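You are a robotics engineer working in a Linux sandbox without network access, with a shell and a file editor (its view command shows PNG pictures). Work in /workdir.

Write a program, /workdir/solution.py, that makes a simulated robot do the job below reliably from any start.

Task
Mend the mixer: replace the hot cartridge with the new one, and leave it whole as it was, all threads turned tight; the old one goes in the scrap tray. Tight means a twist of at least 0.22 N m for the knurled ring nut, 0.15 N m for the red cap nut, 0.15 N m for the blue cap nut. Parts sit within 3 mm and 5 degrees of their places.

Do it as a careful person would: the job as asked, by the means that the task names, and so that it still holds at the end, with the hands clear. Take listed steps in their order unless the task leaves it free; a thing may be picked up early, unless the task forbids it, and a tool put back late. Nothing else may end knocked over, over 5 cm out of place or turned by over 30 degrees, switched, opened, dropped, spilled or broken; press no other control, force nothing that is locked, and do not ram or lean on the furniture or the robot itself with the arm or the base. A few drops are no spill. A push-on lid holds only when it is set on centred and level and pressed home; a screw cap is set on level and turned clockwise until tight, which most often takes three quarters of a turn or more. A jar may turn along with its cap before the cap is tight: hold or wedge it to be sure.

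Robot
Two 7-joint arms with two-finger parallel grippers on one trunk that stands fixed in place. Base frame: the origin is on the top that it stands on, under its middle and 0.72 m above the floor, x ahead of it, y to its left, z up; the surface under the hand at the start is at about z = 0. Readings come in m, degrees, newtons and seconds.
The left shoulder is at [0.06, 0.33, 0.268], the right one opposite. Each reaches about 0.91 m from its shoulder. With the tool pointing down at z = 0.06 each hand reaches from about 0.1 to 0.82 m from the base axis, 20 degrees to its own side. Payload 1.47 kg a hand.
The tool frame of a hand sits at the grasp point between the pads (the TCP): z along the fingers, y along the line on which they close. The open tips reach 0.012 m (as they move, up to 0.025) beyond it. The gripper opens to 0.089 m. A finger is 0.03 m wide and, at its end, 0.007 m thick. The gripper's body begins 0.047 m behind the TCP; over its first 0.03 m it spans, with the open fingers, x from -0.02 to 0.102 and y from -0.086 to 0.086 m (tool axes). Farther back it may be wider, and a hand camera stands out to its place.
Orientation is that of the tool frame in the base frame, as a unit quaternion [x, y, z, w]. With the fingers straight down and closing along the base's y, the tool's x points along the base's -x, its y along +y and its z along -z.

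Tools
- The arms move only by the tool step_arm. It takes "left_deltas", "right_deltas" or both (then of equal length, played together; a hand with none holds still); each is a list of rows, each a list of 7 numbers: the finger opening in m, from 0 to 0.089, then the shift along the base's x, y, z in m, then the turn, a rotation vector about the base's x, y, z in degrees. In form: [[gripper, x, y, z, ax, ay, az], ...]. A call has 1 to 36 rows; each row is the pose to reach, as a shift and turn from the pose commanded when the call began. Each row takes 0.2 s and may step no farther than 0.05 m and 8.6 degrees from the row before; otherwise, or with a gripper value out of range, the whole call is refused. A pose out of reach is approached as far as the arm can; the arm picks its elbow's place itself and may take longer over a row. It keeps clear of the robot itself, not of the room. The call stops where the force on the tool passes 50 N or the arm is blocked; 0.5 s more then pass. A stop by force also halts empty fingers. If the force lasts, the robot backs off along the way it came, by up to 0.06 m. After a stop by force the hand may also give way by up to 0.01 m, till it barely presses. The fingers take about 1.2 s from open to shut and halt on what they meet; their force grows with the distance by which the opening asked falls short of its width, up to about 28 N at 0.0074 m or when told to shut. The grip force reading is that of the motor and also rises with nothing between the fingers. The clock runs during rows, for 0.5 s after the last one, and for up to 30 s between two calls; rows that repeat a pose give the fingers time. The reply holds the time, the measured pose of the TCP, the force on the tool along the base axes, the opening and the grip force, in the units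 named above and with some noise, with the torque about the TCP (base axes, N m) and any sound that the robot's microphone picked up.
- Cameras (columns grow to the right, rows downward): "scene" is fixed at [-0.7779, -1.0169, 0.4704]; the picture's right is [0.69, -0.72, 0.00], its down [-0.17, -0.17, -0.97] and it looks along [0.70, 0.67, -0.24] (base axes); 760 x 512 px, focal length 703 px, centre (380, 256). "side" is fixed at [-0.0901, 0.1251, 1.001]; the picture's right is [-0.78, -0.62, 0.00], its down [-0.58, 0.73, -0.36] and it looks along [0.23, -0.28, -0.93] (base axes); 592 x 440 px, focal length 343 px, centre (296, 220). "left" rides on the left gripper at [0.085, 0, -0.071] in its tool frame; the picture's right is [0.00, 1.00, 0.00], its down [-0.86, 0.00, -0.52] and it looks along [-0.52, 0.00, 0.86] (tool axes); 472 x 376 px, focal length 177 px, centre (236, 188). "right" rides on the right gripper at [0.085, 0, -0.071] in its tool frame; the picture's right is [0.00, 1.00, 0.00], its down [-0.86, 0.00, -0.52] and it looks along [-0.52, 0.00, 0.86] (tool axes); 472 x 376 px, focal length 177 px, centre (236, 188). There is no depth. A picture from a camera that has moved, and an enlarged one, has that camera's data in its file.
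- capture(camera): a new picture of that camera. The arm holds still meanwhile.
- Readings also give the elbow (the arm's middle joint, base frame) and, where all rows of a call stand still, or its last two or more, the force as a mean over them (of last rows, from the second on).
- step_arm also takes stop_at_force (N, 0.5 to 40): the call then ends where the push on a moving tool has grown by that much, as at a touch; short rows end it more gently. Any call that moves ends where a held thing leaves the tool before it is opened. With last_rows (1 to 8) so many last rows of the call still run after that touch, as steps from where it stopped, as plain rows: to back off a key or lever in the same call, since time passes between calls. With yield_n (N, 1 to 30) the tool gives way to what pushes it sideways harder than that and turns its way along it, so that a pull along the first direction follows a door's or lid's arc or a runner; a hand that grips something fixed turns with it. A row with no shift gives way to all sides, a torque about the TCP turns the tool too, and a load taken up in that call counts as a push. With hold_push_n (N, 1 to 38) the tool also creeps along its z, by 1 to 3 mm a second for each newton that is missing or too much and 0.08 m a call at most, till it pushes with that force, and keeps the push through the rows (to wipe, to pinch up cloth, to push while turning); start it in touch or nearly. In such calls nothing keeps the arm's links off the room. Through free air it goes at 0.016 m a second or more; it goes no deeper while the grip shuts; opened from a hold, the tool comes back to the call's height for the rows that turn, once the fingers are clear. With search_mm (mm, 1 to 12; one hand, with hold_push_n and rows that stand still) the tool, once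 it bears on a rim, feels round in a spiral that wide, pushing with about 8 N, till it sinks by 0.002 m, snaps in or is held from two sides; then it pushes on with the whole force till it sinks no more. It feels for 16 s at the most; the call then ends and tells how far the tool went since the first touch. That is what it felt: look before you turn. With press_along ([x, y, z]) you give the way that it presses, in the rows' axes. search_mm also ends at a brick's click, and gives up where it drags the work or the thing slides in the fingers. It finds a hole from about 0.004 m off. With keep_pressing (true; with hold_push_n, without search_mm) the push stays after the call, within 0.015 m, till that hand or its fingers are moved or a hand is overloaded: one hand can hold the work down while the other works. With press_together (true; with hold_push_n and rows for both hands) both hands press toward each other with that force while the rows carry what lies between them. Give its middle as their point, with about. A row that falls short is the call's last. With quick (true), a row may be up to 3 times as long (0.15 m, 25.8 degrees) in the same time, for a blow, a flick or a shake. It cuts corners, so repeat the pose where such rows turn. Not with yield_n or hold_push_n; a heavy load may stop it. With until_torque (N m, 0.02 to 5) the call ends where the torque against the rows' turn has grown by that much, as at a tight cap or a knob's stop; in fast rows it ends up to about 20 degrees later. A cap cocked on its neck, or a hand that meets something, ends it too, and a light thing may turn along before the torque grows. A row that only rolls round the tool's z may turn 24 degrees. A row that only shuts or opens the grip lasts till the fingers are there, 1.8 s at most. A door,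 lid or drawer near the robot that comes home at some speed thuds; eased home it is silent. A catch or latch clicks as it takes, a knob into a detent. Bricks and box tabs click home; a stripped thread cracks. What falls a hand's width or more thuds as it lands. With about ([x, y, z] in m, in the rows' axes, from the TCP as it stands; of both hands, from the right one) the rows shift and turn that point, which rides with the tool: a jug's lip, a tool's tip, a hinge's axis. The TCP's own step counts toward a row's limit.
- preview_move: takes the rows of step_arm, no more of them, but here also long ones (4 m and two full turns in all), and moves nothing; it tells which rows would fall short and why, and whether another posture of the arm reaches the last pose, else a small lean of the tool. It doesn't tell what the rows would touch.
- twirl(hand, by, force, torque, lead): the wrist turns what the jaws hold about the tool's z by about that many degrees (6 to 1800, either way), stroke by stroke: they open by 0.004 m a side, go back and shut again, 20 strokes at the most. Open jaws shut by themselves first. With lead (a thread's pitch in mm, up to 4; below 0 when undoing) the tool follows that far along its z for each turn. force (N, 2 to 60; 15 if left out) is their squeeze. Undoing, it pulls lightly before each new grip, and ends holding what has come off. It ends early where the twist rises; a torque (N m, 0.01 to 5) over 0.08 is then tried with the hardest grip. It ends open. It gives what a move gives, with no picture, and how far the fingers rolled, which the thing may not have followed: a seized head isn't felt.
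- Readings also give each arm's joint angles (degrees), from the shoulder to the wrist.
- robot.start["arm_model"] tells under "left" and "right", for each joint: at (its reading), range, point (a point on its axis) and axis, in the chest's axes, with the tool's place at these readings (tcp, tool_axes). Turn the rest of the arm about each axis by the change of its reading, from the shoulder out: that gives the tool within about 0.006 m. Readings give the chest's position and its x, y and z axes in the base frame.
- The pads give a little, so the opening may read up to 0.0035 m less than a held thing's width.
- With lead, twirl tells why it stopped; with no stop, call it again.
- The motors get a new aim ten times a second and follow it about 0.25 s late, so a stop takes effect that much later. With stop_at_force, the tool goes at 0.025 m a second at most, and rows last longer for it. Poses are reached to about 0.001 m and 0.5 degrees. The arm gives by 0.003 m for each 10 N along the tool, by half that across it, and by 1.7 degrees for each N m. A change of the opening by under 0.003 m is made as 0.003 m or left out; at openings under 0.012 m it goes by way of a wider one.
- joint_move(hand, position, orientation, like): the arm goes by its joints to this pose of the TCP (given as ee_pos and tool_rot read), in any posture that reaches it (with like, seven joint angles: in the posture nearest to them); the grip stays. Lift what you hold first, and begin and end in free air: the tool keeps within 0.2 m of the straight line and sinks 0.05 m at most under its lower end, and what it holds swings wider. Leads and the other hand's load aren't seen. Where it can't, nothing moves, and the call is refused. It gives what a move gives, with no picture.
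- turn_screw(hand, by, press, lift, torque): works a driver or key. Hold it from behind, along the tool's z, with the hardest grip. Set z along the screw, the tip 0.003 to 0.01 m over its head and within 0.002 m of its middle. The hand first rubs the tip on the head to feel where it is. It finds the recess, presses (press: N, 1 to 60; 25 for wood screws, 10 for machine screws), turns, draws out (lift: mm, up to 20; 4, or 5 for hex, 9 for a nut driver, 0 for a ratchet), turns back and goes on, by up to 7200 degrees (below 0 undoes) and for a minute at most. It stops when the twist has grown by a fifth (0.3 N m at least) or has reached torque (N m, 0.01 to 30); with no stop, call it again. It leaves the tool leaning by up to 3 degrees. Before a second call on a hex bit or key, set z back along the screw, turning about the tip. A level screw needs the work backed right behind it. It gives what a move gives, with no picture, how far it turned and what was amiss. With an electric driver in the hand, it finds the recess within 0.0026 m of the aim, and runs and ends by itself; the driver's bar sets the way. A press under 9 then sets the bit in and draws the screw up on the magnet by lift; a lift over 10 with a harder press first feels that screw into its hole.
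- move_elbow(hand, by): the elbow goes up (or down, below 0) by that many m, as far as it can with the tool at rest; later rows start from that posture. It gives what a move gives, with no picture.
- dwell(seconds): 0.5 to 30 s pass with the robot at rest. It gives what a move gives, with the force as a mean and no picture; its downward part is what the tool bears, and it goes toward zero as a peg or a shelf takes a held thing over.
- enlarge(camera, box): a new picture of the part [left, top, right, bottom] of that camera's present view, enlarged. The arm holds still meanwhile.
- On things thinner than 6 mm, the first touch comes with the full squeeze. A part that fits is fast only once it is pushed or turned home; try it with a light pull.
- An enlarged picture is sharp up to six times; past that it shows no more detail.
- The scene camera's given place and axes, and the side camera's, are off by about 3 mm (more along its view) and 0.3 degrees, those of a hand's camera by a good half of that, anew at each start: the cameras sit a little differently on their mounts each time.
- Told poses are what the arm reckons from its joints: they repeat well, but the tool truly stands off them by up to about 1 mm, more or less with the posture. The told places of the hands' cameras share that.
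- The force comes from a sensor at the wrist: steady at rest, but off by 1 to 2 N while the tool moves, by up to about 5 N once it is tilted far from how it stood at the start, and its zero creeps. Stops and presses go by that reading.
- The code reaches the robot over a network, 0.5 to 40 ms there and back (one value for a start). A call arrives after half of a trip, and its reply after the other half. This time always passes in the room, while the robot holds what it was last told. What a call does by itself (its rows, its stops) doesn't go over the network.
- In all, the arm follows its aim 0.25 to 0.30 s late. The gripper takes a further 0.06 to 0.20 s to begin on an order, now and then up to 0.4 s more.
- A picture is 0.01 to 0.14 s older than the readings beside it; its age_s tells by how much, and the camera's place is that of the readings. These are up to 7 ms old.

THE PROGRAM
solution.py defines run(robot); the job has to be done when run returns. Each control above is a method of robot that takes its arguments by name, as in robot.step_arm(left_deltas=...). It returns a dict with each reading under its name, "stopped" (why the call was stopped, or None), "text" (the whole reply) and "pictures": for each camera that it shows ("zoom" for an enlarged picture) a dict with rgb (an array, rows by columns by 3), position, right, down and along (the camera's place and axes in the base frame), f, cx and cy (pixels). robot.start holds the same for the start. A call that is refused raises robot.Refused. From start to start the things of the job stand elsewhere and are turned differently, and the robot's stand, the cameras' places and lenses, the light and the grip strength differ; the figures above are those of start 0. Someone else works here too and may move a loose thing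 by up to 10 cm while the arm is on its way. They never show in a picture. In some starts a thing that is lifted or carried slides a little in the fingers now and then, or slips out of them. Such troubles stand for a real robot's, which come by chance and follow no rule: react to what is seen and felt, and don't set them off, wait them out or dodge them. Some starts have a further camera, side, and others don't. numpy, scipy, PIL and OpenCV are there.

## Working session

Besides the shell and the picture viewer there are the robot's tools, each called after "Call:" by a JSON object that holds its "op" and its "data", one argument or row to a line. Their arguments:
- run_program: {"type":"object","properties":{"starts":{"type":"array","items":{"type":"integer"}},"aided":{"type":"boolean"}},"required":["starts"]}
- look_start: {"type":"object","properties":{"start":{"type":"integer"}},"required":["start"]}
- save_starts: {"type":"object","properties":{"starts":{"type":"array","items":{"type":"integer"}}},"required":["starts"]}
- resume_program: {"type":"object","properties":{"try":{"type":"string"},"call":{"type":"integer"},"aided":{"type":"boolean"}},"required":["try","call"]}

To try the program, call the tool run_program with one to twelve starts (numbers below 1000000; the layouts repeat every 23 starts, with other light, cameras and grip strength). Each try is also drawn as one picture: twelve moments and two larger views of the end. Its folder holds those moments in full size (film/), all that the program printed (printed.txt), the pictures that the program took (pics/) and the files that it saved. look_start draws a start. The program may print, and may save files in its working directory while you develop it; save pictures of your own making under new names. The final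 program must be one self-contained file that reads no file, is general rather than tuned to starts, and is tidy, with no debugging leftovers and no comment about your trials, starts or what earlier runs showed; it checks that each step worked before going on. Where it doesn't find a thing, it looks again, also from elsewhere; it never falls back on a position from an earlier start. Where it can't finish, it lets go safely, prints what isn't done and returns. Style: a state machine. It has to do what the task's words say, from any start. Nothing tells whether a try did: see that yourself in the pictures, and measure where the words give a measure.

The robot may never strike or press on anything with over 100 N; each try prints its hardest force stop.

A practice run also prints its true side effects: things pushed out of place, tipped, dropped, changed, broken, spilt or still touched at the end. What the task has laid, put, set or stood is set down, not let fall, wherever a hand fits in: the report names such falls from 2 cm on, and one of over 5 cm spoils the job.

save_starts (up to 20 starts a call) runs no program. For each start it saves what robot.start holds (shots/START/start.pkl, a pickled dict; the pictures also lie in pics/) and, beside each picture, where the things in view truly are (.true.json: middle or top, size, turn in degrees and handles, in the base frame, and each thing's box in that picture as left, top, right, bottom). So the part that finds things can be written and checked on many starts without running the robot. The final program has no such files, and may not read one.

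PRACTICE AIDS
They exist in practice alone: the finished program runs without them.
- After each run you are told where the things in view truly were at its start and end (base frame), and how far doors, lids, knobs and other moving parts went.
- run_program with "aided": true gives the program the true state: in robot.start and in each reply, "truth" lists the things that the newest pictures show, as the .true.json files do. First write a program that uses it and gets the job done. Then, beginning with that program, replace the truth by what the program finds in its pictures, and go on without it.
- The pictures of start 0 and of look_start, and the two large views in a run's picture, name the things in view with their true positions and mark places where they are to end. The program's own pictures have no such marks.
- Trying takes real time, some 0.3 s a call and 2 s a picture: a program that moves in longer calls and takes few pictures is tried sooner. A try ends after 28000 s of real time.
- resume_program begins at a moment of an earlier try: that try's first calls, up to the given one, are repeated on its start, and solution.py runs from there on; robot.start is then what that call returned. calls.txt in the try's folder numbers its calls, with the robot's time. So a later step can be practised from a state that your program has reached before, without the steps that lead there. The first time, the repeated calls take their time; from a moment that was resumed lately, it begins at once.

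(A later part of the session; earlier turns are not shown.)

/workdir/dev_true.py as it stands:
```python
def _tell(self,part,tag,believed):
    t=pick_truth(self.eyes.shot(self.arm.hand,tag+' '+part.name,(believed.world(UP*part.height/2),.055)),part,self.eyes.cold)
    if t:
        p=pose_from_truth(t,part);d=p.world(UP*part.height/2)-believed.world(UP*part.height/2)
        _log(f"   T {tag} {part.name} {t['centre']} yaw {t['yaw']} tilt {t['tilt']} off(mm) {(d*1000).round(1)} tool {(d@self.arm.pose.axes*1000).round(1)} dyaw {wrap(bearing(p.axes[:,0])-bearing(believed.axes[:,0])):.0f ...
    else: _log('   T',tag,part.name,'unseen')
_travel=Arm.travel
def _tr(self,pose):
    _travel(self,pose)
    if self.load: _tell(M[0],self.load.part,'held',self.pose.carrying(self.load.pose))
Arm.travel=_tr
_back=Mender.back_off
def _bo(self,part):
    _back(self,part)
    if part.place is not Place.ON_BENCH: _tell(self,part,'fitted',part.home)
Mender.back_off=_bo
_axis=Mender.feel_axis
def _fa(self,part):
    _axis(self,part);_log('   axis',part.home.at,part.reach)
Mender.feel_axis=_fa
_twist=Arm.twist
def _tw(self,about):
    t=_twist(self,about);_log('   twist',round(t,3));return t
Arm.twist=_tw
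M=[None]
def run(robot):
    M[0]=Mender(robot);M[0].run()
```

```bash
cd /workdir && ls && wc -l src/*.py solution.py && cat mk.sh && cat src/f_eyes.py
```

```text
data.py
dev.py
dev2.py
dev_eyes.py
dev_true.py
e1.py
e2.py
e3.py
ed.py
exp_base.py
eyes_true.py
geo.py
kin.py
last.sh
lib.py
mk.sh
mont.py
off.py
ov.py
pics
pr.sh
runs
shots
sim.log
sim.py
simall.sh
solution.py
src
start0
summ.py
t1.py
t2.py
t3.py
t4.py
t5.py
t6.py
top.log
topview.py
tv1.py
tv2.py
tv3.py
tv4.py
tv5.py
v
vb.py
   134 src/a_geometry.py
   153 src/b_model.py
   347 src/c_arm.py
   208 src/d_parts.py
   239 src/e_vision.py
   133 src/f_eyes.py
   628 src/g_mender.py
  1912 solution.py
  3754 total
#!/bin/bash
# mk.sh true|eyes|final [extra files]
cd /workdir; m=$1; shift
case $m in
 true) cat src/[a-d]_*.py eyes_true.py src/g_mender.py dev2.py dev_true.py "$@";;
 eyes) cat src/[a-g]_*.py dev2.py dev_eyes.py "$@";;
 final) cat src/[a-g]_*.py;;
esac > solution.py
# -------------------------------------------------------------------------------------- the eyes

PALM = np.s_[-31:-4, 150:320]   # where a hand's camera sees the grey of its own gripper
TILE = .04


class Eyes:
    """Finds things in the pictures of the hands' cameras."""

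    def __init__(self, rig):
        self.rig = rig
        self.greys, self.overviews = {}, {}
        self.offsets = {hand: np.zeros(3) for hand in SIDE}     # of a camera from its told place, in the tool's axes
        self.floors = {}                                        # the poses and sizes of low, flat things
        self.gauge = None                                       # the tool's axes when it last saw the valve

    def picture(self, arm, shot):
        return Picture(shot, self.greys[arm.hand], arm.pose.axes @ self.offsets[arm.hand])

    def close_up(self, arm, point, reach):
        """An enlarged picture of what lies within reach of a point."""
        overview, tool = self.overviews[arm.hand]
        point, size = tool.world(arm.pose.local(point)), np.array(overview.tone.shape[1::-1])
        span = overview.project(point + np.vstack([np.eye(3), -np.eye(3)]) * reach)
        half = size * min(.5, (np.ptp(span, axis=0) / size).max() / 2)
        middle = np.clip(span.mean(axis=0), half, size - half)
        reply = self.rig.call("enlarge", camera=arm.hand, box=[round(x) for x in vec(middle - half, middle + half)])
        return self.picture(arm, reply["pictures"]["zoom"])

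    def survey(self):
        """Where the mixer, the tray, the leaflet and the rack stand, seen from high above."""
        for hand, arm in self.rig.arms.items():
            shot = self.rig.call("capture", camera=hand)["pictures"][hand]
            self.greys.setdefault(hand, np.median(shot["rgb"][PALM], axis=(0, 1)))
            self.overviews[hand] = self.picture(arm, shot), arm.pose
        mixer = self.find(mixer_shape, range(-30, 31, 6), .008, .15, vec(0, -VALVE_SPACING / 2, 0))
        tray = self.find(tray_shape, range(0, 180, 12), .01, .085)
        leaflet = self.find(leaflet_shape, range(-48, 49, 4), .012, .25)
        rack = self.find(rack_shape, range(0, 180, 10), .008, .09)
        self.floors = {"plate": (mixer and mixer.moved(mixer.axes[:, 1] * -VALVE_SPACING / 2), PLATE_SIZE),
                       "tray": (tray, vec(TRAY_SIZE[:2], TRAY_FLOOR)), "rack": (rack, RACK_SIZE)}
        return mixer, tray, leaflet, rack

    def find(self, shape, yaws, step, radius, middle=np.zeros(3)):
        """The pose of a big thing anywhere on the bench, or None."""
        poses = [standing(vec(.24, y, 0), yaw) for y in (-.42, 0, .42) for yaw in yaws]
        rough = fit([overview for overview, _ in self.overviews.values()], shape, poses, .22, step).pose
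        pictures = [self.close_up(arm, rough.world(middle), radius + .03) for arm in self.rig.arms.values()]
        return refine(pictures, shape, rough, step, radius, middle).sure

    def mixer(self, arm, rough, cap):
        """The mixer's pose from near by: its yaw by the whole, its place by the cap on the hot valve."""
        middle = vec(0, -VALVE_SPACING / 2, 0)
        whole = refine([self.close_up(arm, rough.world(middle), .17)], mixer_shape, rough, .004, .15, middle).pose
        picture = self.close_up(arm, whole.world(UP * CAP_TOP), .04)
        found = refine([picture], partial(part_shape, cap), whole.raised(cap.seat), .003).sure
        self.gauge = arm.pose.axes
        return found and found.raised(-cap.seat)

    def correct(self, arm, error):
        """Takes into account how far the valve truly is from where the arm's camera showed it."""
        self.offsets[arm.hand] = self.offsets[arm.hand] + error @ self.gauge

    def tray(self, arm, rough):
        picture = self.close_up(arm, rough.at, .2)
        rough = fit([picture], tray_shape, [rough.turned(UP * yaw, rough.at) for yaw in range(0, 180, 12)], .12, .01).pose
        tray = refine([picture], tray_shape, rough, .008, .085).sure
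        self.floors["tray"] = tray, self.floors["tray"][1]
        return tray

    def in_tray(self, part, arm, tray):
        """Whether enough of a part's colour is seen inside the tray."""
        picture, shifts = self.close_up(arm, tray.at, .1), grid(TRAY_SIZE[1] / 2, .001)
        inside = tray.world(shifts[np.abs(shifts[:, 0]) < TRAY_SIZE[0] / 2] + UP * TRAY_SIZE[2] / 2)
        return picture.sample(picture.colours[main_colour(part)], inside[None]).sum() > 250

    def floor(self, point):
        """The point under a point on which a part would rest there."""
        tops = [size[2] for pose, size in self.floors.values()
                if pose and np.all(np.abs(pose.local(point))[:2] < size[:2] / 2 + .005)]
        return vec(point[:2], max(tops, default=0))

    def locate(self, part, arm, point):
        """Just how a part rests with its middle near a point, or None if it is not there."""
        middle, shape = UP * part.height / 2, partial(part_shape, part)
        floor = self.floor(point)
        picture = self.close_up(arm, floor + middle, max(part.height / 2, part.rod, part.radius) + .025)
        rough = [fit([picture], shape, [pose], TILE / 2, .0025) for pose in resting_poses(part, floor)]
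        sightings = []
        for pose in [sighting.pose for sighting in sorted(rough, key=lambda sighting: -sighting.score)[:4]]:
            ray = picture.eye - pose.world(middle)
            pose = pose.moved(ray / ray[2] * (self.floor(pose.world(middle)) - floor)[2])
            radius = part.rod or (max(part.height / 2, part.radius) if abs(pose.axes[2, 2]) < .7 else None)
            sightings.append(refine([picture], shape, pose, .002, radius, middle))
        return best_of(sightings).sure

    def spot(self, part, arm, point, reach):
        """Looks for a part within reach of a point. Tells its pose, or None."""
        picture, shape = self.close_up(arm, point * (1, 1, 0), reach), partial(part_shape, part)
        colour, tiles = picture.colours[main_colour(part)], grid(reach, TILE) + vec(point[:2], part.radius)
        screens = self.rig.solids["leaflet"] + self.rig.solids["walls"]
        tiles = tiles[in_sight(tiles, picture.eye, screens, far=.3)]
        tiles = tiles[picture.sample(colour, tiles[:, None] + grid(TILE, .002)).max(axis=1) > .7]
        rough = [fit([picture], shape, resting_poses(part, self.floor(tile)), TILE / 2, .004) for tile in tiles]
        tried = []
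        for sighting in sorted(rough, key=lambda sighting: -sighting.score):
            middle = sighting.pose.world(UP * part.height / 2)
            if sighting.score < SURE / 3 or len(tried) == 4:
                break
            if all(length((middle - other)[:2]) > TILE / 2 for other in tried):
                tried.append(middle)
                pose = self.locate(part, arm, middle)
                if pose:
                    return pose
        return None

    def rod_yaw(self, lever, arm):
        """The way that the rod of the lever on the valve points, or None."""
        picture = self.close_up(arm, lever.home.world(vec(lever.rod / 2, 0, ROD_HEIGHT)), .05)
        shape = partial(rod_shape, lever)
        poses = [lever.home.turned(UP * yaw, lever.home.at) for yaw in range(-40, 41, 2)]
        pose = refine([picture], shape, fit([picture], shape, poses, .002, .001).pose, .0006, lever.rod / 2,
                      vec(lever.rod * .7, 0, 0)).sure
        return pose and bearing(pose.axes[:, 0])

    def bare_spots(self):
        """The places where the bench was seen to be bare."""
        spots = np.array([(x, y, 0) for x in np.arange(.16, .44, .02) for y in np.arange(-.6, .6, .02)])
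        bare = [overview.sample(overview.colours["wood"], spots[:, None] + grid(.02, .004)).mean(axis=1)
                for overview, _ in self.overviews.values()]
        return spots[np.max(bare, axis=0) > .9]
```

```bash
cd /workdir && cat src/g_mender.py
```

```text
# ---------------------------------------------------------------------------- the state machine

SAFE_HEIGHT = .40
UNSEEN = [Block([(UP * .3, UP), (vec(.15, 0, 0), vec(-1, 0, 0))]),
          *(Block([(edge, -edge)]) for edge in (vec(.61, 0, 0), vec(0, .56, 0), vec(0, -.65, 0)))]
BEHIND, ASIDE = vec(-160, 25, 0, 70, 0, 85), vec(-20, -30, 0, 110, 0, 100)     # joints 1 to 6 of an idle arm
HOVER = .05
ELBOW_ROOM = .04        # kept free round a part that is set aside
MOST_TURNS, MOST_SETBACKS = 7, 8


class State(enum.Enum):
    SURVEY = enum.auto()
    NEXT_JOB = enum.auto()
    GAUGE = enum.auto()
    UNSCREW = enum.auto()
    LIFT_OFF = enum.auto()
    SET_DOWN = enum.auto()
    SCRAP = enum.auto()
    PICK_UP = enum.auto()
    FIT = enum.auto()
    TIGHTEN = enum.auto()
    ALIGN = enum.auto()
    SEARCH = enum.auto()
    RECOVER = enum.auto()
    WITHDRAW = enum.auto()
    DONE = enum.auto()


class Goal(enum.Enum):
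    READY = "stand ready"
    GAUGED = "feel for"
    ASIDE = "take off"
    SCRAPPED = "scrap"
    FITTED = "fit"
    ALIGNED = "straighten"


def ready_pose(arm):
    """High over the bench, with a view of the half on the arm's side."""
    return Pose(vec(.25, -.25 * SIDE[arm.hand], SAFE_HEIGHT), attitude(0))


class Mender:
    """Works through a list of jobs. Each state is the method of that name and tells the next state."""

    def __init__(self, robot):
        self.rig = Rig(robot)
        self.eyes = Eyes(self.rig)
        self.parts = cap, lever, shroud, ring_nut, old, new = make_parts()
        self.jobs = [(Goal.READY, new), (Goal.GAUGED, cap),
                     *((Goal.ASIDE, part) for part in (cap, lever, shroud, ring_nut)), (Goal.SCRAPPED, old),
                     *((Goal.FITTED, part) for part in (new, ring_nut, shroud, lever)),
                     (Goal.ALIGNED, lever), (Goal.FITTED, cap), (Goal.ALIGNED, lever)]
        self.worker = self.arm = self.rig.arms["right"]    # the arm for the valves, and the one now at work
        self.mixer = self.tray = self.work_zone = None
        self.setbacks = 0

    def run(self):
        state = State.SURVEY
        while state is not State.DONE:
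            try:
                state = getattr(self, state.name.lower())()
            except Setback as setback:
                print(f"{state.name}: {setback}")
                self.setbacks += 1
                state = State.DONE if state is State.WITHDRAW else State.RECOVER
        for goal, part in self.jobs:
            print(f"Not done: {goal.value} the {part.name}, which is {part.place.value}.")
        if not self.jobs:
            print("The mixer is mended.")

    @property
    def goal(self):
        return self.jobs[0][0]

    @property
    def part(self):
        return self.jobs[0][1]

    def note(self, part, place, pose=None):
        """Keeps track of where a part is, and of the room that it takes up there."""
        part.place, part.pose = place, pose or part.pose
        self.rig.solids[part.name] = [] if place in (Place.IN_HAND, Place.LOST) else part.solids(part.pose)

    def place_mixer(self, mixer):
        self.mixer = mixer
        self.rig.solids.update(mixer=mixer_solids(mixer), neck=[neck_solid(mixer)], walls=bench_limits(mixer))
        for part in self.parts:
            part.home = mixer.carrying(standing(UP * part.seat, 180 if part.rod else 0))
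        for part in self.parts[:-1]:
            self.note(part, part.place, part.home)

    def job_done(self):
        self.jobs.pop(0)
        self.setbacks = 0
        for arm in self.rig.arms.values():
            arm.shunned.clear()
        return State.NEXT_JOB

    # States

    def survey(self):
        for arm in self.rig.arms.values():
            arm.go(Pose(vec(arm.aim.at[:2], SAFE_HEIGHT), arm.aim.axes))
        self.rig.solids["unseen"] = UNSEEN
        for arm in self.rig.arms.values():
            arm.travel(ready_pose(arm).moved(vec(.03, .05 * SIDE[arm.hand], 0) * self.setbacks))
            arm.stowed = False
        mixer, self.tray, leaflet, rack = self.eyes.survey()
        if not (mixer and self.tray and leaflet):
            raise Setback("the mixer, the tray and the leaflet are not all to be seen")
        self.rig.solids.update(unseen=[], tray=tray_solids(self.tray), leaflet=[leaflet_solid(leaflet)],
                               rack=rack_solids(rack) if rack else [])
        self.place_mixer(mixer)
        cap, new, middle = self.parts[0], self.parts[-1], mixer.world(vec(0, -VALVE_SPACING / 2, 0))
        near, self.worker = sorted(self.rig.arms.values(), key=lambda arm: length(shoulder(arm.hand) - middle))
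        sighting = self.eyes.spot(new, near, near.aim.at, .4) or self.eyes.spot(new, self.worker, self.worker.aim.at, .4)
        self.note(new, Place.ON_BENCH if sighting else Place.LOST, sighting or standing(vec(.25, middle[1], 0)))
        self.engage(self.worker)
        self.go_and_view(mixer.world(UP * CAP_TOP), .2)
        mixer = self.eyes.mixer(self.worker, mixer, cap)
        if not mixer:
            raise self.unseen("hot valve")
        self.place_mixer(mixer)
        self.plan_work()
        return State.NEXT_JOB

    def next_job(self):
        if not self.jobs:
            return State.WITHDRAW
        goal, part = self.jobs[0]
        if part.place is Place.LOST:
            return State.SEARCH
        if part.place is Place.ON_BENCH:
            settled = goal is Goal.ASIDE or goal is Goal.READY and self.stands_ready(part)
            return self.job_done() if settled else State.PICK_UP
        if part.place is Place.IN_HAND:
            return State.SCRAP if goal is Goal.SCRAPPED else State.SET_DOWN
        if part.place is Place.IN_TRAY:
            return self.job_done()
        if goal is Goal.GAUGED:
            return State.GAUGE
        if goal is Goal.ALIGNED:
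            return State.ALIGN
        if goal is Goal.FITTED and part.tight and part.place is Place.ON_VALVE:
            return State.TIGHTEN
        return State.UNSCREW if part.place is Place.SCREWED else State.LIFT_OFF

    def gauge(self):
        """Finds the valve by touch, which is finer than by sight, and corrects the camera by that."""
        cap, arm = self.part, self.worker
        self.come_to_valve(cap)
        self.feel_axis(cap)
        arm.let_go(cap.ease)
        self.back_off(cap)
        error = (cap.home.at - self.mixer.at) * (1, 1, 0)
        self.eyes.correct(arm, error)
        self.place_mixer(self.mixer.moved(error))
        self.plan_work()
        return self.job_done()

    def unscrew(self):
        part, reach = self.part, self.part.reach
        self.come_to_valve(part)
        if not part.undone:
            self.feel_axis(part)
        if part.undone > 360 * MOST_TURNS:
            raise Setback(f"the {part.name} does not come off its thread")
        for _ in range(int(np.ceil((150 if part.undone else 900) / (reach.high - reach.low)))):
            self.regrip(part, reach.low)
            self.turn(part, reach.high)
            part.undone += reach.high - reach.low
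        return State.LIFT_OFF

    def lift_off(self):
        part, arm = self.part, self.worker
        self.come_to_valve(part)
        self.regrip(part, part.reach.middle, part.loose)
        start = arm.aim
        if part.place is Place.SCREWED and arm.glide(start.raised(.006), .002, stop_at_force=6):
            arm.let_go(part.ease)
            return State.UNSCREW
        arm.load = Load(part, start.inverse().carrying(part.loose), part.width)
        self.note(part, Place.IN_HAND)
        if not arm.work(UP * .005, lambda gain, push: gain > .002 and push < 3):
            arm.let_go(part.ease)
            self.note(part, Place.ON_VALVE)
            raise Setback(f"the {part.name} sits fast")
        arm.go(start.moved(part.lifted.at - part.loose.at), .008)
        return State.NEXT_JOB

    def set_down(self):
        self.park()
        self.look_at(self.part)
        return State.NEXT_JOB

    def scrap(self):
        part, arm = self.part, self.arm
        self.go_and_view(self.tray.at, .3)
        tray = self.eyes.tray(arm, self.tray)
        if not tray:
            raise self.unseen("tray")
        self.tray, self.rig.solids["tray"] = tray, tray_solids(tray)
        side = arm.load.pose.inverse().axes[:, 0] * (1, 1, 0)
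        beds = [laid(part, self.tray.world(UP * TRAY_FLOOR) - heading(yaw) * shift, side, yaw, lean)
                for lean in (75, 68, 60, 52, 45, 0) for yaw in range(0, 360, 15) for shift in (0, .007, .014)]
        beds = [bed for bed in beds if np.all(np.abs(self.tray.local(bed.at))[:2] < TRAY_SIZE[:2] / 2 - .016)]
        best = arm.easiest([self.way_down(arm, bed) for bed in beds], arm.load.width + .009,
                           costs=np.array([bed.axes[2, 2] / 40 for bed in beds]))
        if best is None:
            return State.SET_DOWN
        self.put(beds[best])
        self.note(part, Place.IN_TRAY, beds[best])
        arm.go(arm.aim.raised(HOVER + TRAY_SIZE[2]))
        self.go_and_view(tray.at, .22)
        if not self.eyes.in_tray(part, arm, tray):
            self.note(part, Place.LOST)
            raise self.unseen(part.name)
        return State.NEXT_JOB

    def pick_up(self):
        part = self.part
        finisher = self.finisher()
        for uses in ([Use.FIT, Use.STAND], [Use.SHIFT]):
            arm = next((arm for arm in (finisher, finisher.other) if self.plan_pick(part, arm, part.pose, uses)), None)
            if arm:
                break
        else:
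            raise Setback(f"neither hand gets at the {part.name}")
        self.engage(arm)
        self.look_at(part)
        believed, pick = part.pose, self.plan_pick(part, arm, part.pose)
        if not pick:
            return State.NEXT_JOB
        pose = believed.carrying(pick.grip)
        arm.set_grip(part.gape)
        with arm.attempt(pose):
            arm.travel(pose.moved(pick.back))
        self.sight(part)
        if part.pose.apart(believed) > .008:
            raise Setback(f"the {part.name} has moved")
        with arm.attempt(pose):
            if arm.feel_toward(pose, force=5) > .003:
                raise Setback(f"the fingers met something on their way to the {part.name}")
            arm.set_grip(0)
            if not arm.holds(pick.width):
                raise Setback(f"the fingers did not close on the {part.name}")
        arm.load = Load(part, pick.grip.inverse(), pick.width)
        self.note(part, Place.IN_HAND)
        arm.go(pose.moved(pick.back), .01)
        return State.FIT if self.goal is Goal.FITTED and pick.use is Use.FIT else State.NEXT_JOB

    def fit(self):
        part, arm = self.part, self.worker
        grip = part.grip(part.reach.middle, part.reach.tilt)
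        arm.load = Load(part, grip.inverse(), part.width)
        seated = part.loose.carrying(grip)
        arm.travel(part.lifted.carrying(grip))
        for _ in range(4):
            if arm.feel_toward(seated.raised(-.003)) < .003 + part.leeway:
                break
            arm.play([(arm.aim, 0)] * 2, hold_push_n=8, search_mm=4, press_along=(-UP).tolist())
            seated = Pose(vec(arm.pose.at[:2], seated.at[2]), seated.axes)
        else:
            arm.go(Pose(vec(arm.aim.at[:2], part.lifted.carrying(grip).at[2]), arm.aim.axes), .008)
            raise Setback(f"the {part.name} does not go onto its seat")
        if not part.tight:
            arm.work(UP * -.004, lambda gain, push: gain < .0008 and push > 6
                     and arm.pose.at[2] < seated.at[2] + .0015)
        arm.let_go(part.ease)
        self.note(part, Place.ON_VALVE, part.home)
        if part.tight:
            return State.TIGHTEN
        self.back_off(part)
        return self.job_done()

    def tighten(self):
        part, arm = self.part, self.worker
        self.come_to_valve(part)
        turned = self.screw_home(part)
        self.note(part, Place.SCREWED)
        self.back_off(part)
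        if turned < .5 * part.undone:
            part.undone = 1.0
            raise Setback(f"the {part.name} has jammed on its thread")
        part.undone = 0.0
        return self.job_done()

    def align(self):
        lever, cap = self.part, self.parts[0]
        for attempt in range(5):
            self.go_and_view(lever.home.world(vec(lever.rod / 3, 0, ROD_HEIGHT)), .2)
            yaw = self.eyes.rod_yaw(lever, self.worker)
            if yaw is None:
                raise self.unseen("rod of the lever")
            askew = wrap(yaw - bearing(lever.home.axes[:, 0]))
            if abs(askew) < (3.5 if cap.place is Place.SCREWED else 2):
                if attempt and cap.place is Place.SCREWED:
                    self.note(cap, Place.ON_VALVE)
                    self.jobs.append((Goal.FITTED, cap))
                return self.job_done()
            self.come_to_valve(lever)
            self.regrip(lever, lever.reach.middle)
            self.turn(lever, lever.reach.middle - np.clip(askew, -15, 15))
            self.worker.let_go(lever.ease)
            self.back_off(lever)
        raise Setback("the lever does not stay straight")

    def search(self):
        part = self.part
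        for arm in (self.arm, self.arm.other):
            self.engage(arm)
            for shift in [np.zeros(3)] + [heading(yaw) * .15 for yaw in (0, 90, 270, 180)]:
                try:
                    self.go_and_view(vec(part.pose.at[:2], 0) + shift, .35)
                except Setback:
                    continue
                sighting = self.eyes.spot(part, arm, vec(part.pose.at[:2], 0) + shift, .16)
                if sighting:
                    self.note(part, self.place_of(sighting), sighting)
                    return State.NEXT_JOB
        self.setbacks = MOST_SETBACKS
        raise Setback(f"the {part.name} is nowhere to be seen")

    def recover(self):
        arm = self.arm
        if self.work_zone is None:
            return State.SURVEY if self.setbacks <= 2 else State.DONE
        if arm.load and not arm.holds(arm.load.width):
            part, last = arm.load.part, arm.pose.carrying(arm.load.pose)
            on_stem = length((last.at - part.home.at)[:2]) < .006
            arm.let_go(part.gape)
            self.note(part, Place.ON_VALVE if on_stem else Place.LOST, part.home if on_stem else last)
        elif not arm.load:
            arm.set_grip(max(arm.grip, self.part.gape))
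        if self.setbacks > MOST_SETBACKS:
            return State.WITHDRAW
        self.rise(arm)
        return State.NEXT_JOB

    def withdraw(self):
        arm = self.arm
        if arm.load:
            self.park()
        self.rise(arm)
        arm.travel(ready_pose(arm))
        return State.DONE

    # Choosing arms, grips and places

    def engage(self, arm):
        """Sets an arm to work, with the other one out of its way."""
        self.arm, idle = arm, arm.other
        if not idle.stowed:
            idle.travel(ready_pose(idle))
            idle.take_posture(vec(ASIDE if idle is self.worker else BEHIND, np.clip(idle.posture[6], -120, 120)))
            idle.stowed = True
        if arm.stowed:
            arm.stowed = False
            arm.travel(ready_pose(arm))

    def finisher(self):
        """The arm that takes the part to where the job wants it."""
        if self.goal is not Goal.SCRAPPED:
            return self.worker
        return min(self.rig.arms.values(), key=lambda arm: length(shoulder(arm.hand) - self.tray.at))

    def place_of(self, pose):
        inside = np.all(np.abs(self.tray.local(pose.at))[:2] < TRAY_SIZE[:2] / 2)
        return Place.IN_TRAY if inside and self.goal is Goal.SCRAPPED else Place.ON_BENCH

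    def plan_reach(self, part):
        """The widest swing that the hand has round a part on a valve, at the least tilt that will do."""
        yaws = np.arange(0, 360, 5.0)
        wanted = 100 if part.tight else 30 if part.rod else 15
        self.rig.solids["rod"] = part.solids(part.home)[2:]
        reaches = []
        for tilt in (0, 6, 12, 18, 21, 24):
            ways = [[pose.carrying(part.grip(yaw, tilt)) for pose in (part.home, part.lifted)] for yaw in yaws]
            slack = np.min([self.worker.slack_along(ways, opening, ignore=[part.name for part in self.parts])[0]
                            for opening in (part.width, part.ease)], axis=0)
            blocked = np.flatnonzero(np.tile(slack < .0015, 2))
            widest = np.argmax(np.diff(blocked))
            low, high = 5.0 * (blocked[widest] + 1), 5.0 * (blocked[widest + 1] - 1)
            surplus = max(0, high - low - wanted) / 2
            if high >= low:
                reaches.append(Reach(tilt, low + surplus, high - surplus))
        del self.rig.solids["rod"]
        best = max(reaches, key=lambda reach: reach.high - reach.low - reach.tilt * .6, default=None)
        if best is None or part.tight and best.high - best.low < 20:
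            raise Setback(f"the hand has no room at the {part.name}")
        return best

    def grips(self, part, pose, use):
        """The grips on a part that are good for a use, each with the part's width there and its cost."""
        yaws, up = np.arange(0, 360, 10.0), pose.axes[2]
        if up[2] > .7 and use is Use.FIT:
            return [(part.grip(yaw, part.reach.tilt), part.width, 0) for yaw in ([part.reach.middle] if part.rod else yaws)]
        if up[2] > .7:
            return [(part.grip(yaw, tilt), part.width, tilt / 10000) for yaw in yaws for tilt in (0, 20, 40)
                    if use is Use.STAND]
        if use is Use.FIT or use is Use.STAND and up[2] < -.7:
            return []
        if up[2] < -.7:
            return [(part.turning_grip(up, heading(yaw), .5, roll), part.width, 0) for yaw in yaws for roll in (0, 180)]
        next_up = turn(unit(np.cross(UP, up)) * part.steady) @ UP
        shares = (.5, .4, .3, .2) if use is Use.STAND else (0, .2, -.2, -.25, -.3, -.35, -.45)
        holds = [part] if use is Use.STAND else [part, replace(part, hold=.004, width=2 * part.radius)]
        return [(hold.turning_grip(up, next_up, share, roll), hold.width, rank / 500)
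                for hold in holds for rank, share in enumerate(shares) for roll in (0, 180)]

    def plan_pick(self, part, arm, pose, uses=tuple(Use)):
        """How an arm takes a part from the bench, with a grip for the best use that there is room for."""
        for use in uses:
            grips = self.grips(part, pose, use) if use is not Use.FIT or arm is self.worker else []
            picks = [(Pick(grip, back, width, use), cost) for grip, width, cost in grips
                     for back in (UP * HOVER, pose.carrying(grip).axes[:, 2] * -HOVER)]
            ways = [[pose.carrying(pick.grip).moved(pick.back * share) for share in (1, .5, 0)] for pick, _ in picks]
            best = arm.easiest(ways, part.gape, costs=np.array([cost for _, cost in picks])) if picks else None
            if best is not None:
                return picks[best][0]
        return None

    def plan_work(self):
        """Plans the reach to each part on the valve, and the room that the working hand sweeps there."""
        for part in self.parts:
            part.reach = self.plan_reach(part)
        poses = [pose.carrying(part.grip(yaw, part.reach.tilt)) for part in self.parts
                 for pose in (part.home, part.lifted) for yaw in np.linspace(part.reach.low, part.reach.high, 5)]
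        frames = link_frames(self.worker.hand, solve_postures(self.worker.hand, poses)[0])
        hand = np.vstack([finger_balls(.05)[::4], palm_balls(.05)])
        balls = np.concatenate([placed(hand, *frames[-1]), arm_balls(self.worker.hand, frames, (4, 5))], axis=1)
        self.work_zone = Balls(balls.reshape(-1, 4))

    def out_of_the_way(self, part, pose):
        return gap(part.balls(pose), [self.work_zone]) > TRAVEL_ROOM + .01

    def stands_ready(self, part):
        """Whether a part stands out of the way of the work, and where the working hand can take it."""
        return self.out_of_the_way(part, part.pose) and self.plan_pick(part, self.worker, part.pose, [Use.FIT])

    def way_down(self, arm, pose):
        """The poses of the tool that lower the held part to a pose."""
        tool = pose.carrying(arm.load.pose.inverse())
        return [tool.raised(HOVER), tool.raised(HOVER / 2), tool]

    def plan_spot(self, part):
        """A free place on the bench for the held part, from which it can be taken on: how to put it
        there, on its foot if the grip allows, and how it will then rest."""
        arm, finisher = self.arm, self.finisher()
        spots = self.eyes.bare_spots()
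        balls = np.column_stack([spots + UP * .01, np.full(len(spots), ELBOW_ROOM + part.radius)])[:, None, :]
        things = [solid for name, solids in self.rig.solids.items() if name != "table" for solid in solids]
        spots = spots[gap(balls, things) > 0]
        spots = spots[np.argsort(length(spots - self.mixer.at) + length(spots - vec(arm.aim.at[:2], 0)))]
        grip = arm.load.pose.inverse()
        side = grip.axes @ (vec(0, 0, -1) if abs(grip.axes[2, 2]) < .99 else vec(1, 0, 0))
        for lean in (0, part.steady, 90):
            use = Use.FIT if finisher is self.worker and lean < 45 else Use.STAND
            tool = laid(part, np.zeros(3), side, 0, lean).carrying(grip)
            if tool.axes[2, 2] > -.25 or placed(finger_balls(part.gape), *stacked([tool]))[0, :, 2].min() < .0045:
                continue
            for spot in spots[::2]:
                poses = [laid(part, spot, side, yaw, lean) for yaw in range(0, 360, 15)]
                poses = [pose for pose in poses if self.out_of_the_way(part, pose)]
                ways = [self.way_down(arm, pose) for pose in poses]
                best = arm.easiest(ways, part.gape, roomy=True) if ways else None
                if best is None:
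                    continue
                rest = poses[best] if lean > 45 else standing(spot, bearing(poses[best].axes[:, 0]))
                if self.plan_pick(part, finisher, rest, [use]):
                    return poses[best], rest
        raise Setback(f"there is no free place for the {part.name}")

    # Looking

    def go_and_view(self, point, distance):
        """Brings the hand's camera over a point, as nearly straight over it as there is room for."""
        angles = [(yaw, slant) for slant in (0, 25, 50) for yaw in range(0, 360, 20)]
        poses = [view_pose(point, yaw, slant, distance) for yaw, slant in angles]
        best = self.arm.easiest([[pose] for pose in poses], self.arm.opening, roomy=True,
                                costs=np.array([slant / 2000 for _, slant in angles]))
        if best is None:
            raise Setback("the camera does not get there")
        with self.arm.attempt(poses[best]):
            self.arm.travel(poses[best])

    def unseen(self, name):
        """The setback of not seeing a thing. The next look will be from elsewhere."""
        self.arm.shunned.append(self.arm.aim)
        return Setback(f"the {name} is not to be seen")

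    def look_at(self, part):
        self.go_and_view(part.pose.world(UP * part.height / 2), .2)
        self.sight(part)

    def sight(self, part):
        """Makes sure, from where the hand is, just how a part stands."""
        sighting = self.eyes.locate(part, self.arm, part.pose.world(UP * part.height / 2))
        self.note(part, self.place_of(sighting) if sighting else Place.LOST, sighting)
        if not sighting:
            raise Setback(f"the {part.name} is not where it was")

    # Handling

    def put(self, pose):
        """Lowers the held part to a pose until the bench bears it, and lets go."""
        arm, part = self.arm, self.arm.load.part
        hover, _, down = self.way_down(arm, pose)
        with arm.attempt(down):
            arm.travel(hover)
            arm.go(down.raised(.02))
            if arm.feel_toward(down.raised(-.008)) > .008 + .02:
                raise Setback(f"something is in the way of the {part.name}")
        arm.let_go(part.gape)

    def park(self):
        part = self.arm.load.part
        pose, rest = self.plan_spot(part)
        self.put(pose)
        self.note(part, Place.ON_BENCH, rest)
        self.back_off(part)

    def back_off(self, part):
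        """Takes the open fingers straight up, clear of a part."""
        top = self.over_valve(part) if part.place is not Place.ON_BENCH else self.arm.aim.at[2] + HOVER
        self.arm.go(Pose(vec(self.arm.aim.at[:2], top), self.arm.aim.axes))

    def over_valve(self, part):
        return part.lifted.carrying(part.grip(0, part.reach.tilt)).at[2]

    def rise(self, arm):
        """Takes a hand that is low among things straight up, as far as there is room for it."""
        for _ in range(8):
            here, above = ([[arm.aim.raised(height)]] for height in (0, .015))
            if arm.slack_along(here, arm.opening, room=TRAVEL_ROOM)[0][0] >= 0:
                return
            if arm.slack_along(above, arm.opening, ignore=[part.name for part in self.parts])[0][0] < -.004:
                return
            arm.glide(above[0][0], .008)

    def come_to_valve(self, part):
        """Brings the open fingers down round a part on a valve, unless they are there."""
        self.engage(self.worker)
        arm, grip = self.worker, part.grip(part.reach.middle, part.reach.tilt)
        if length(part.home.local(arm.aim.world(UP * tip_reach(part.width))) - UP * part.hold) < .016:
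            return
        arm.set_grip(part.ease + .004)
        arm.travel(part.lifted.carrying(grip))
        if arm.feel_toward(part.loose.carrying(grip), force=5) > .003:
            raise Setback(f"the fingers met something on their way to the {part.name}")

    def arc(self, part, yaw, pose):
        """The tool's poses on the way round a part on a valve, from where the hand is to a yaw."""
        now = bearing(part.home.axes.T @ self.worker.aim.axes[:, 1]) + 90
        now = part.reach.middle + wrap(now - part.reach.middle)
        count = max(1, int(np.ceil(abs(yaw - now) / (ROW_TURN - .4))))
        return [pose.carrying(part.grip(y, part.reach.tilt)) for y in np.linspace(now, yaw, count + 1)[1:]]

    def go_round(self, part, yaw, pose, then=()):
        """Opens the fingers and takes them round a part on a valve, and then to further openings."""
        arm, opening = self.worker, max(self.worker.grip, part.ease)
        arc = self.arc(part, yaw, pose)
        steps = [(pose, opening) for pose in [arm.aim] + arc + arc[-1:]] + [(arc[-1], last) for last in then]
        if arm.play(steps, about=part.home.at + UP * part.hold):
            raise Setback(f"the hand met something at the {part.name}")

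    def regrip(self, part, yaw, pose=None):
        """Takes hold of a part on a valve anew, from the side of yaw."""
        self.go_round(part, yaw, pose or part.home, then=[0])
        if not self.worker.holds(part.width):
            raise Setback(f"the fingers did not close on the {part.name}")

    def turn(self, part, yaw, **options):
        """Turns the part that the fingers hold on a valve. Tells why it stopped, or None."""
        arc = self.arc(part, yaw, part.home)
        return self.worker.play([(pose, 0) for pose in arc + arc[-1:]], about=part.home.at + UP * part.hold,
                                **options)

    def feel_axis(self, part):
        """Finds the valve's axis: from whatever side the fingers grip a nut, it lies midway between them."""
        arm = self.worker
        for _ in range(4):
            normals, offsets = [], []
            for yaw in (part.reach.high, part.reach.low):
                self.go_round(part, yaw, part.home, then=[0])
                if abs(arm.opening - part.width) > .007:
                    raise Setback(f"the fingers did not close on the {part.name}")
                normals.append(arm.pose.axes[:2, 1])
                offsets.append((arm.pose.world(UP * tip_reach(part.width)) - part.home.at) @ arm.pose.axes[:, 1])
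            shift = vec(np.linalg.solve(normals, offsets), 0)
            for other in self.parts:
                if other.seat <= part.seat:
                    other.home = other.home.moved(shift)
            if length(shift) < .0007:
                return

    def screw_home(self, part):
        """Turns a nut clockwise until it bears well over the twist it needs. Tells how far that was."""
        reach, turned, last = part.reach, 0.0, 0.0
        while turned < part.undone + 540:
            self.regrip(part, reach.high)
            turned += reach.high - reach.low
            if self.turn(part, reach.low, until_torque=part.tight):
                twist = self.wrench(part, part.tight * 1.5 + .03)
                if twist >= part.tight * 1.5 + .03 or min(twist, last) >= part.tight * 1.15:
                    self.worker.let_go(part.ease)
                    return turned
                last = twist
        raise Setback(f"the {part.name} does not come tight")

    def wrench(self, part, enough):
        """Takes a new grip on a nut and turns it little by little. Tells the greatest twist it bore."""
        arm, most = self.worker, 0.0
        self.go_round(part, part.reach.high, part.home)
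        rest = arm.twist(part.home.at)
        self.regrip(part, part.reach.high)
        for yaw in np.arange(part.reach.high - 3, part.reach.low, -3):
            self.turn(part, yaw)
            most = max(most, arm.twist(part.home.at) - rest)
            if most >= enough:
                break
        return most


def run(robot):
    Mender(robot).run()
```

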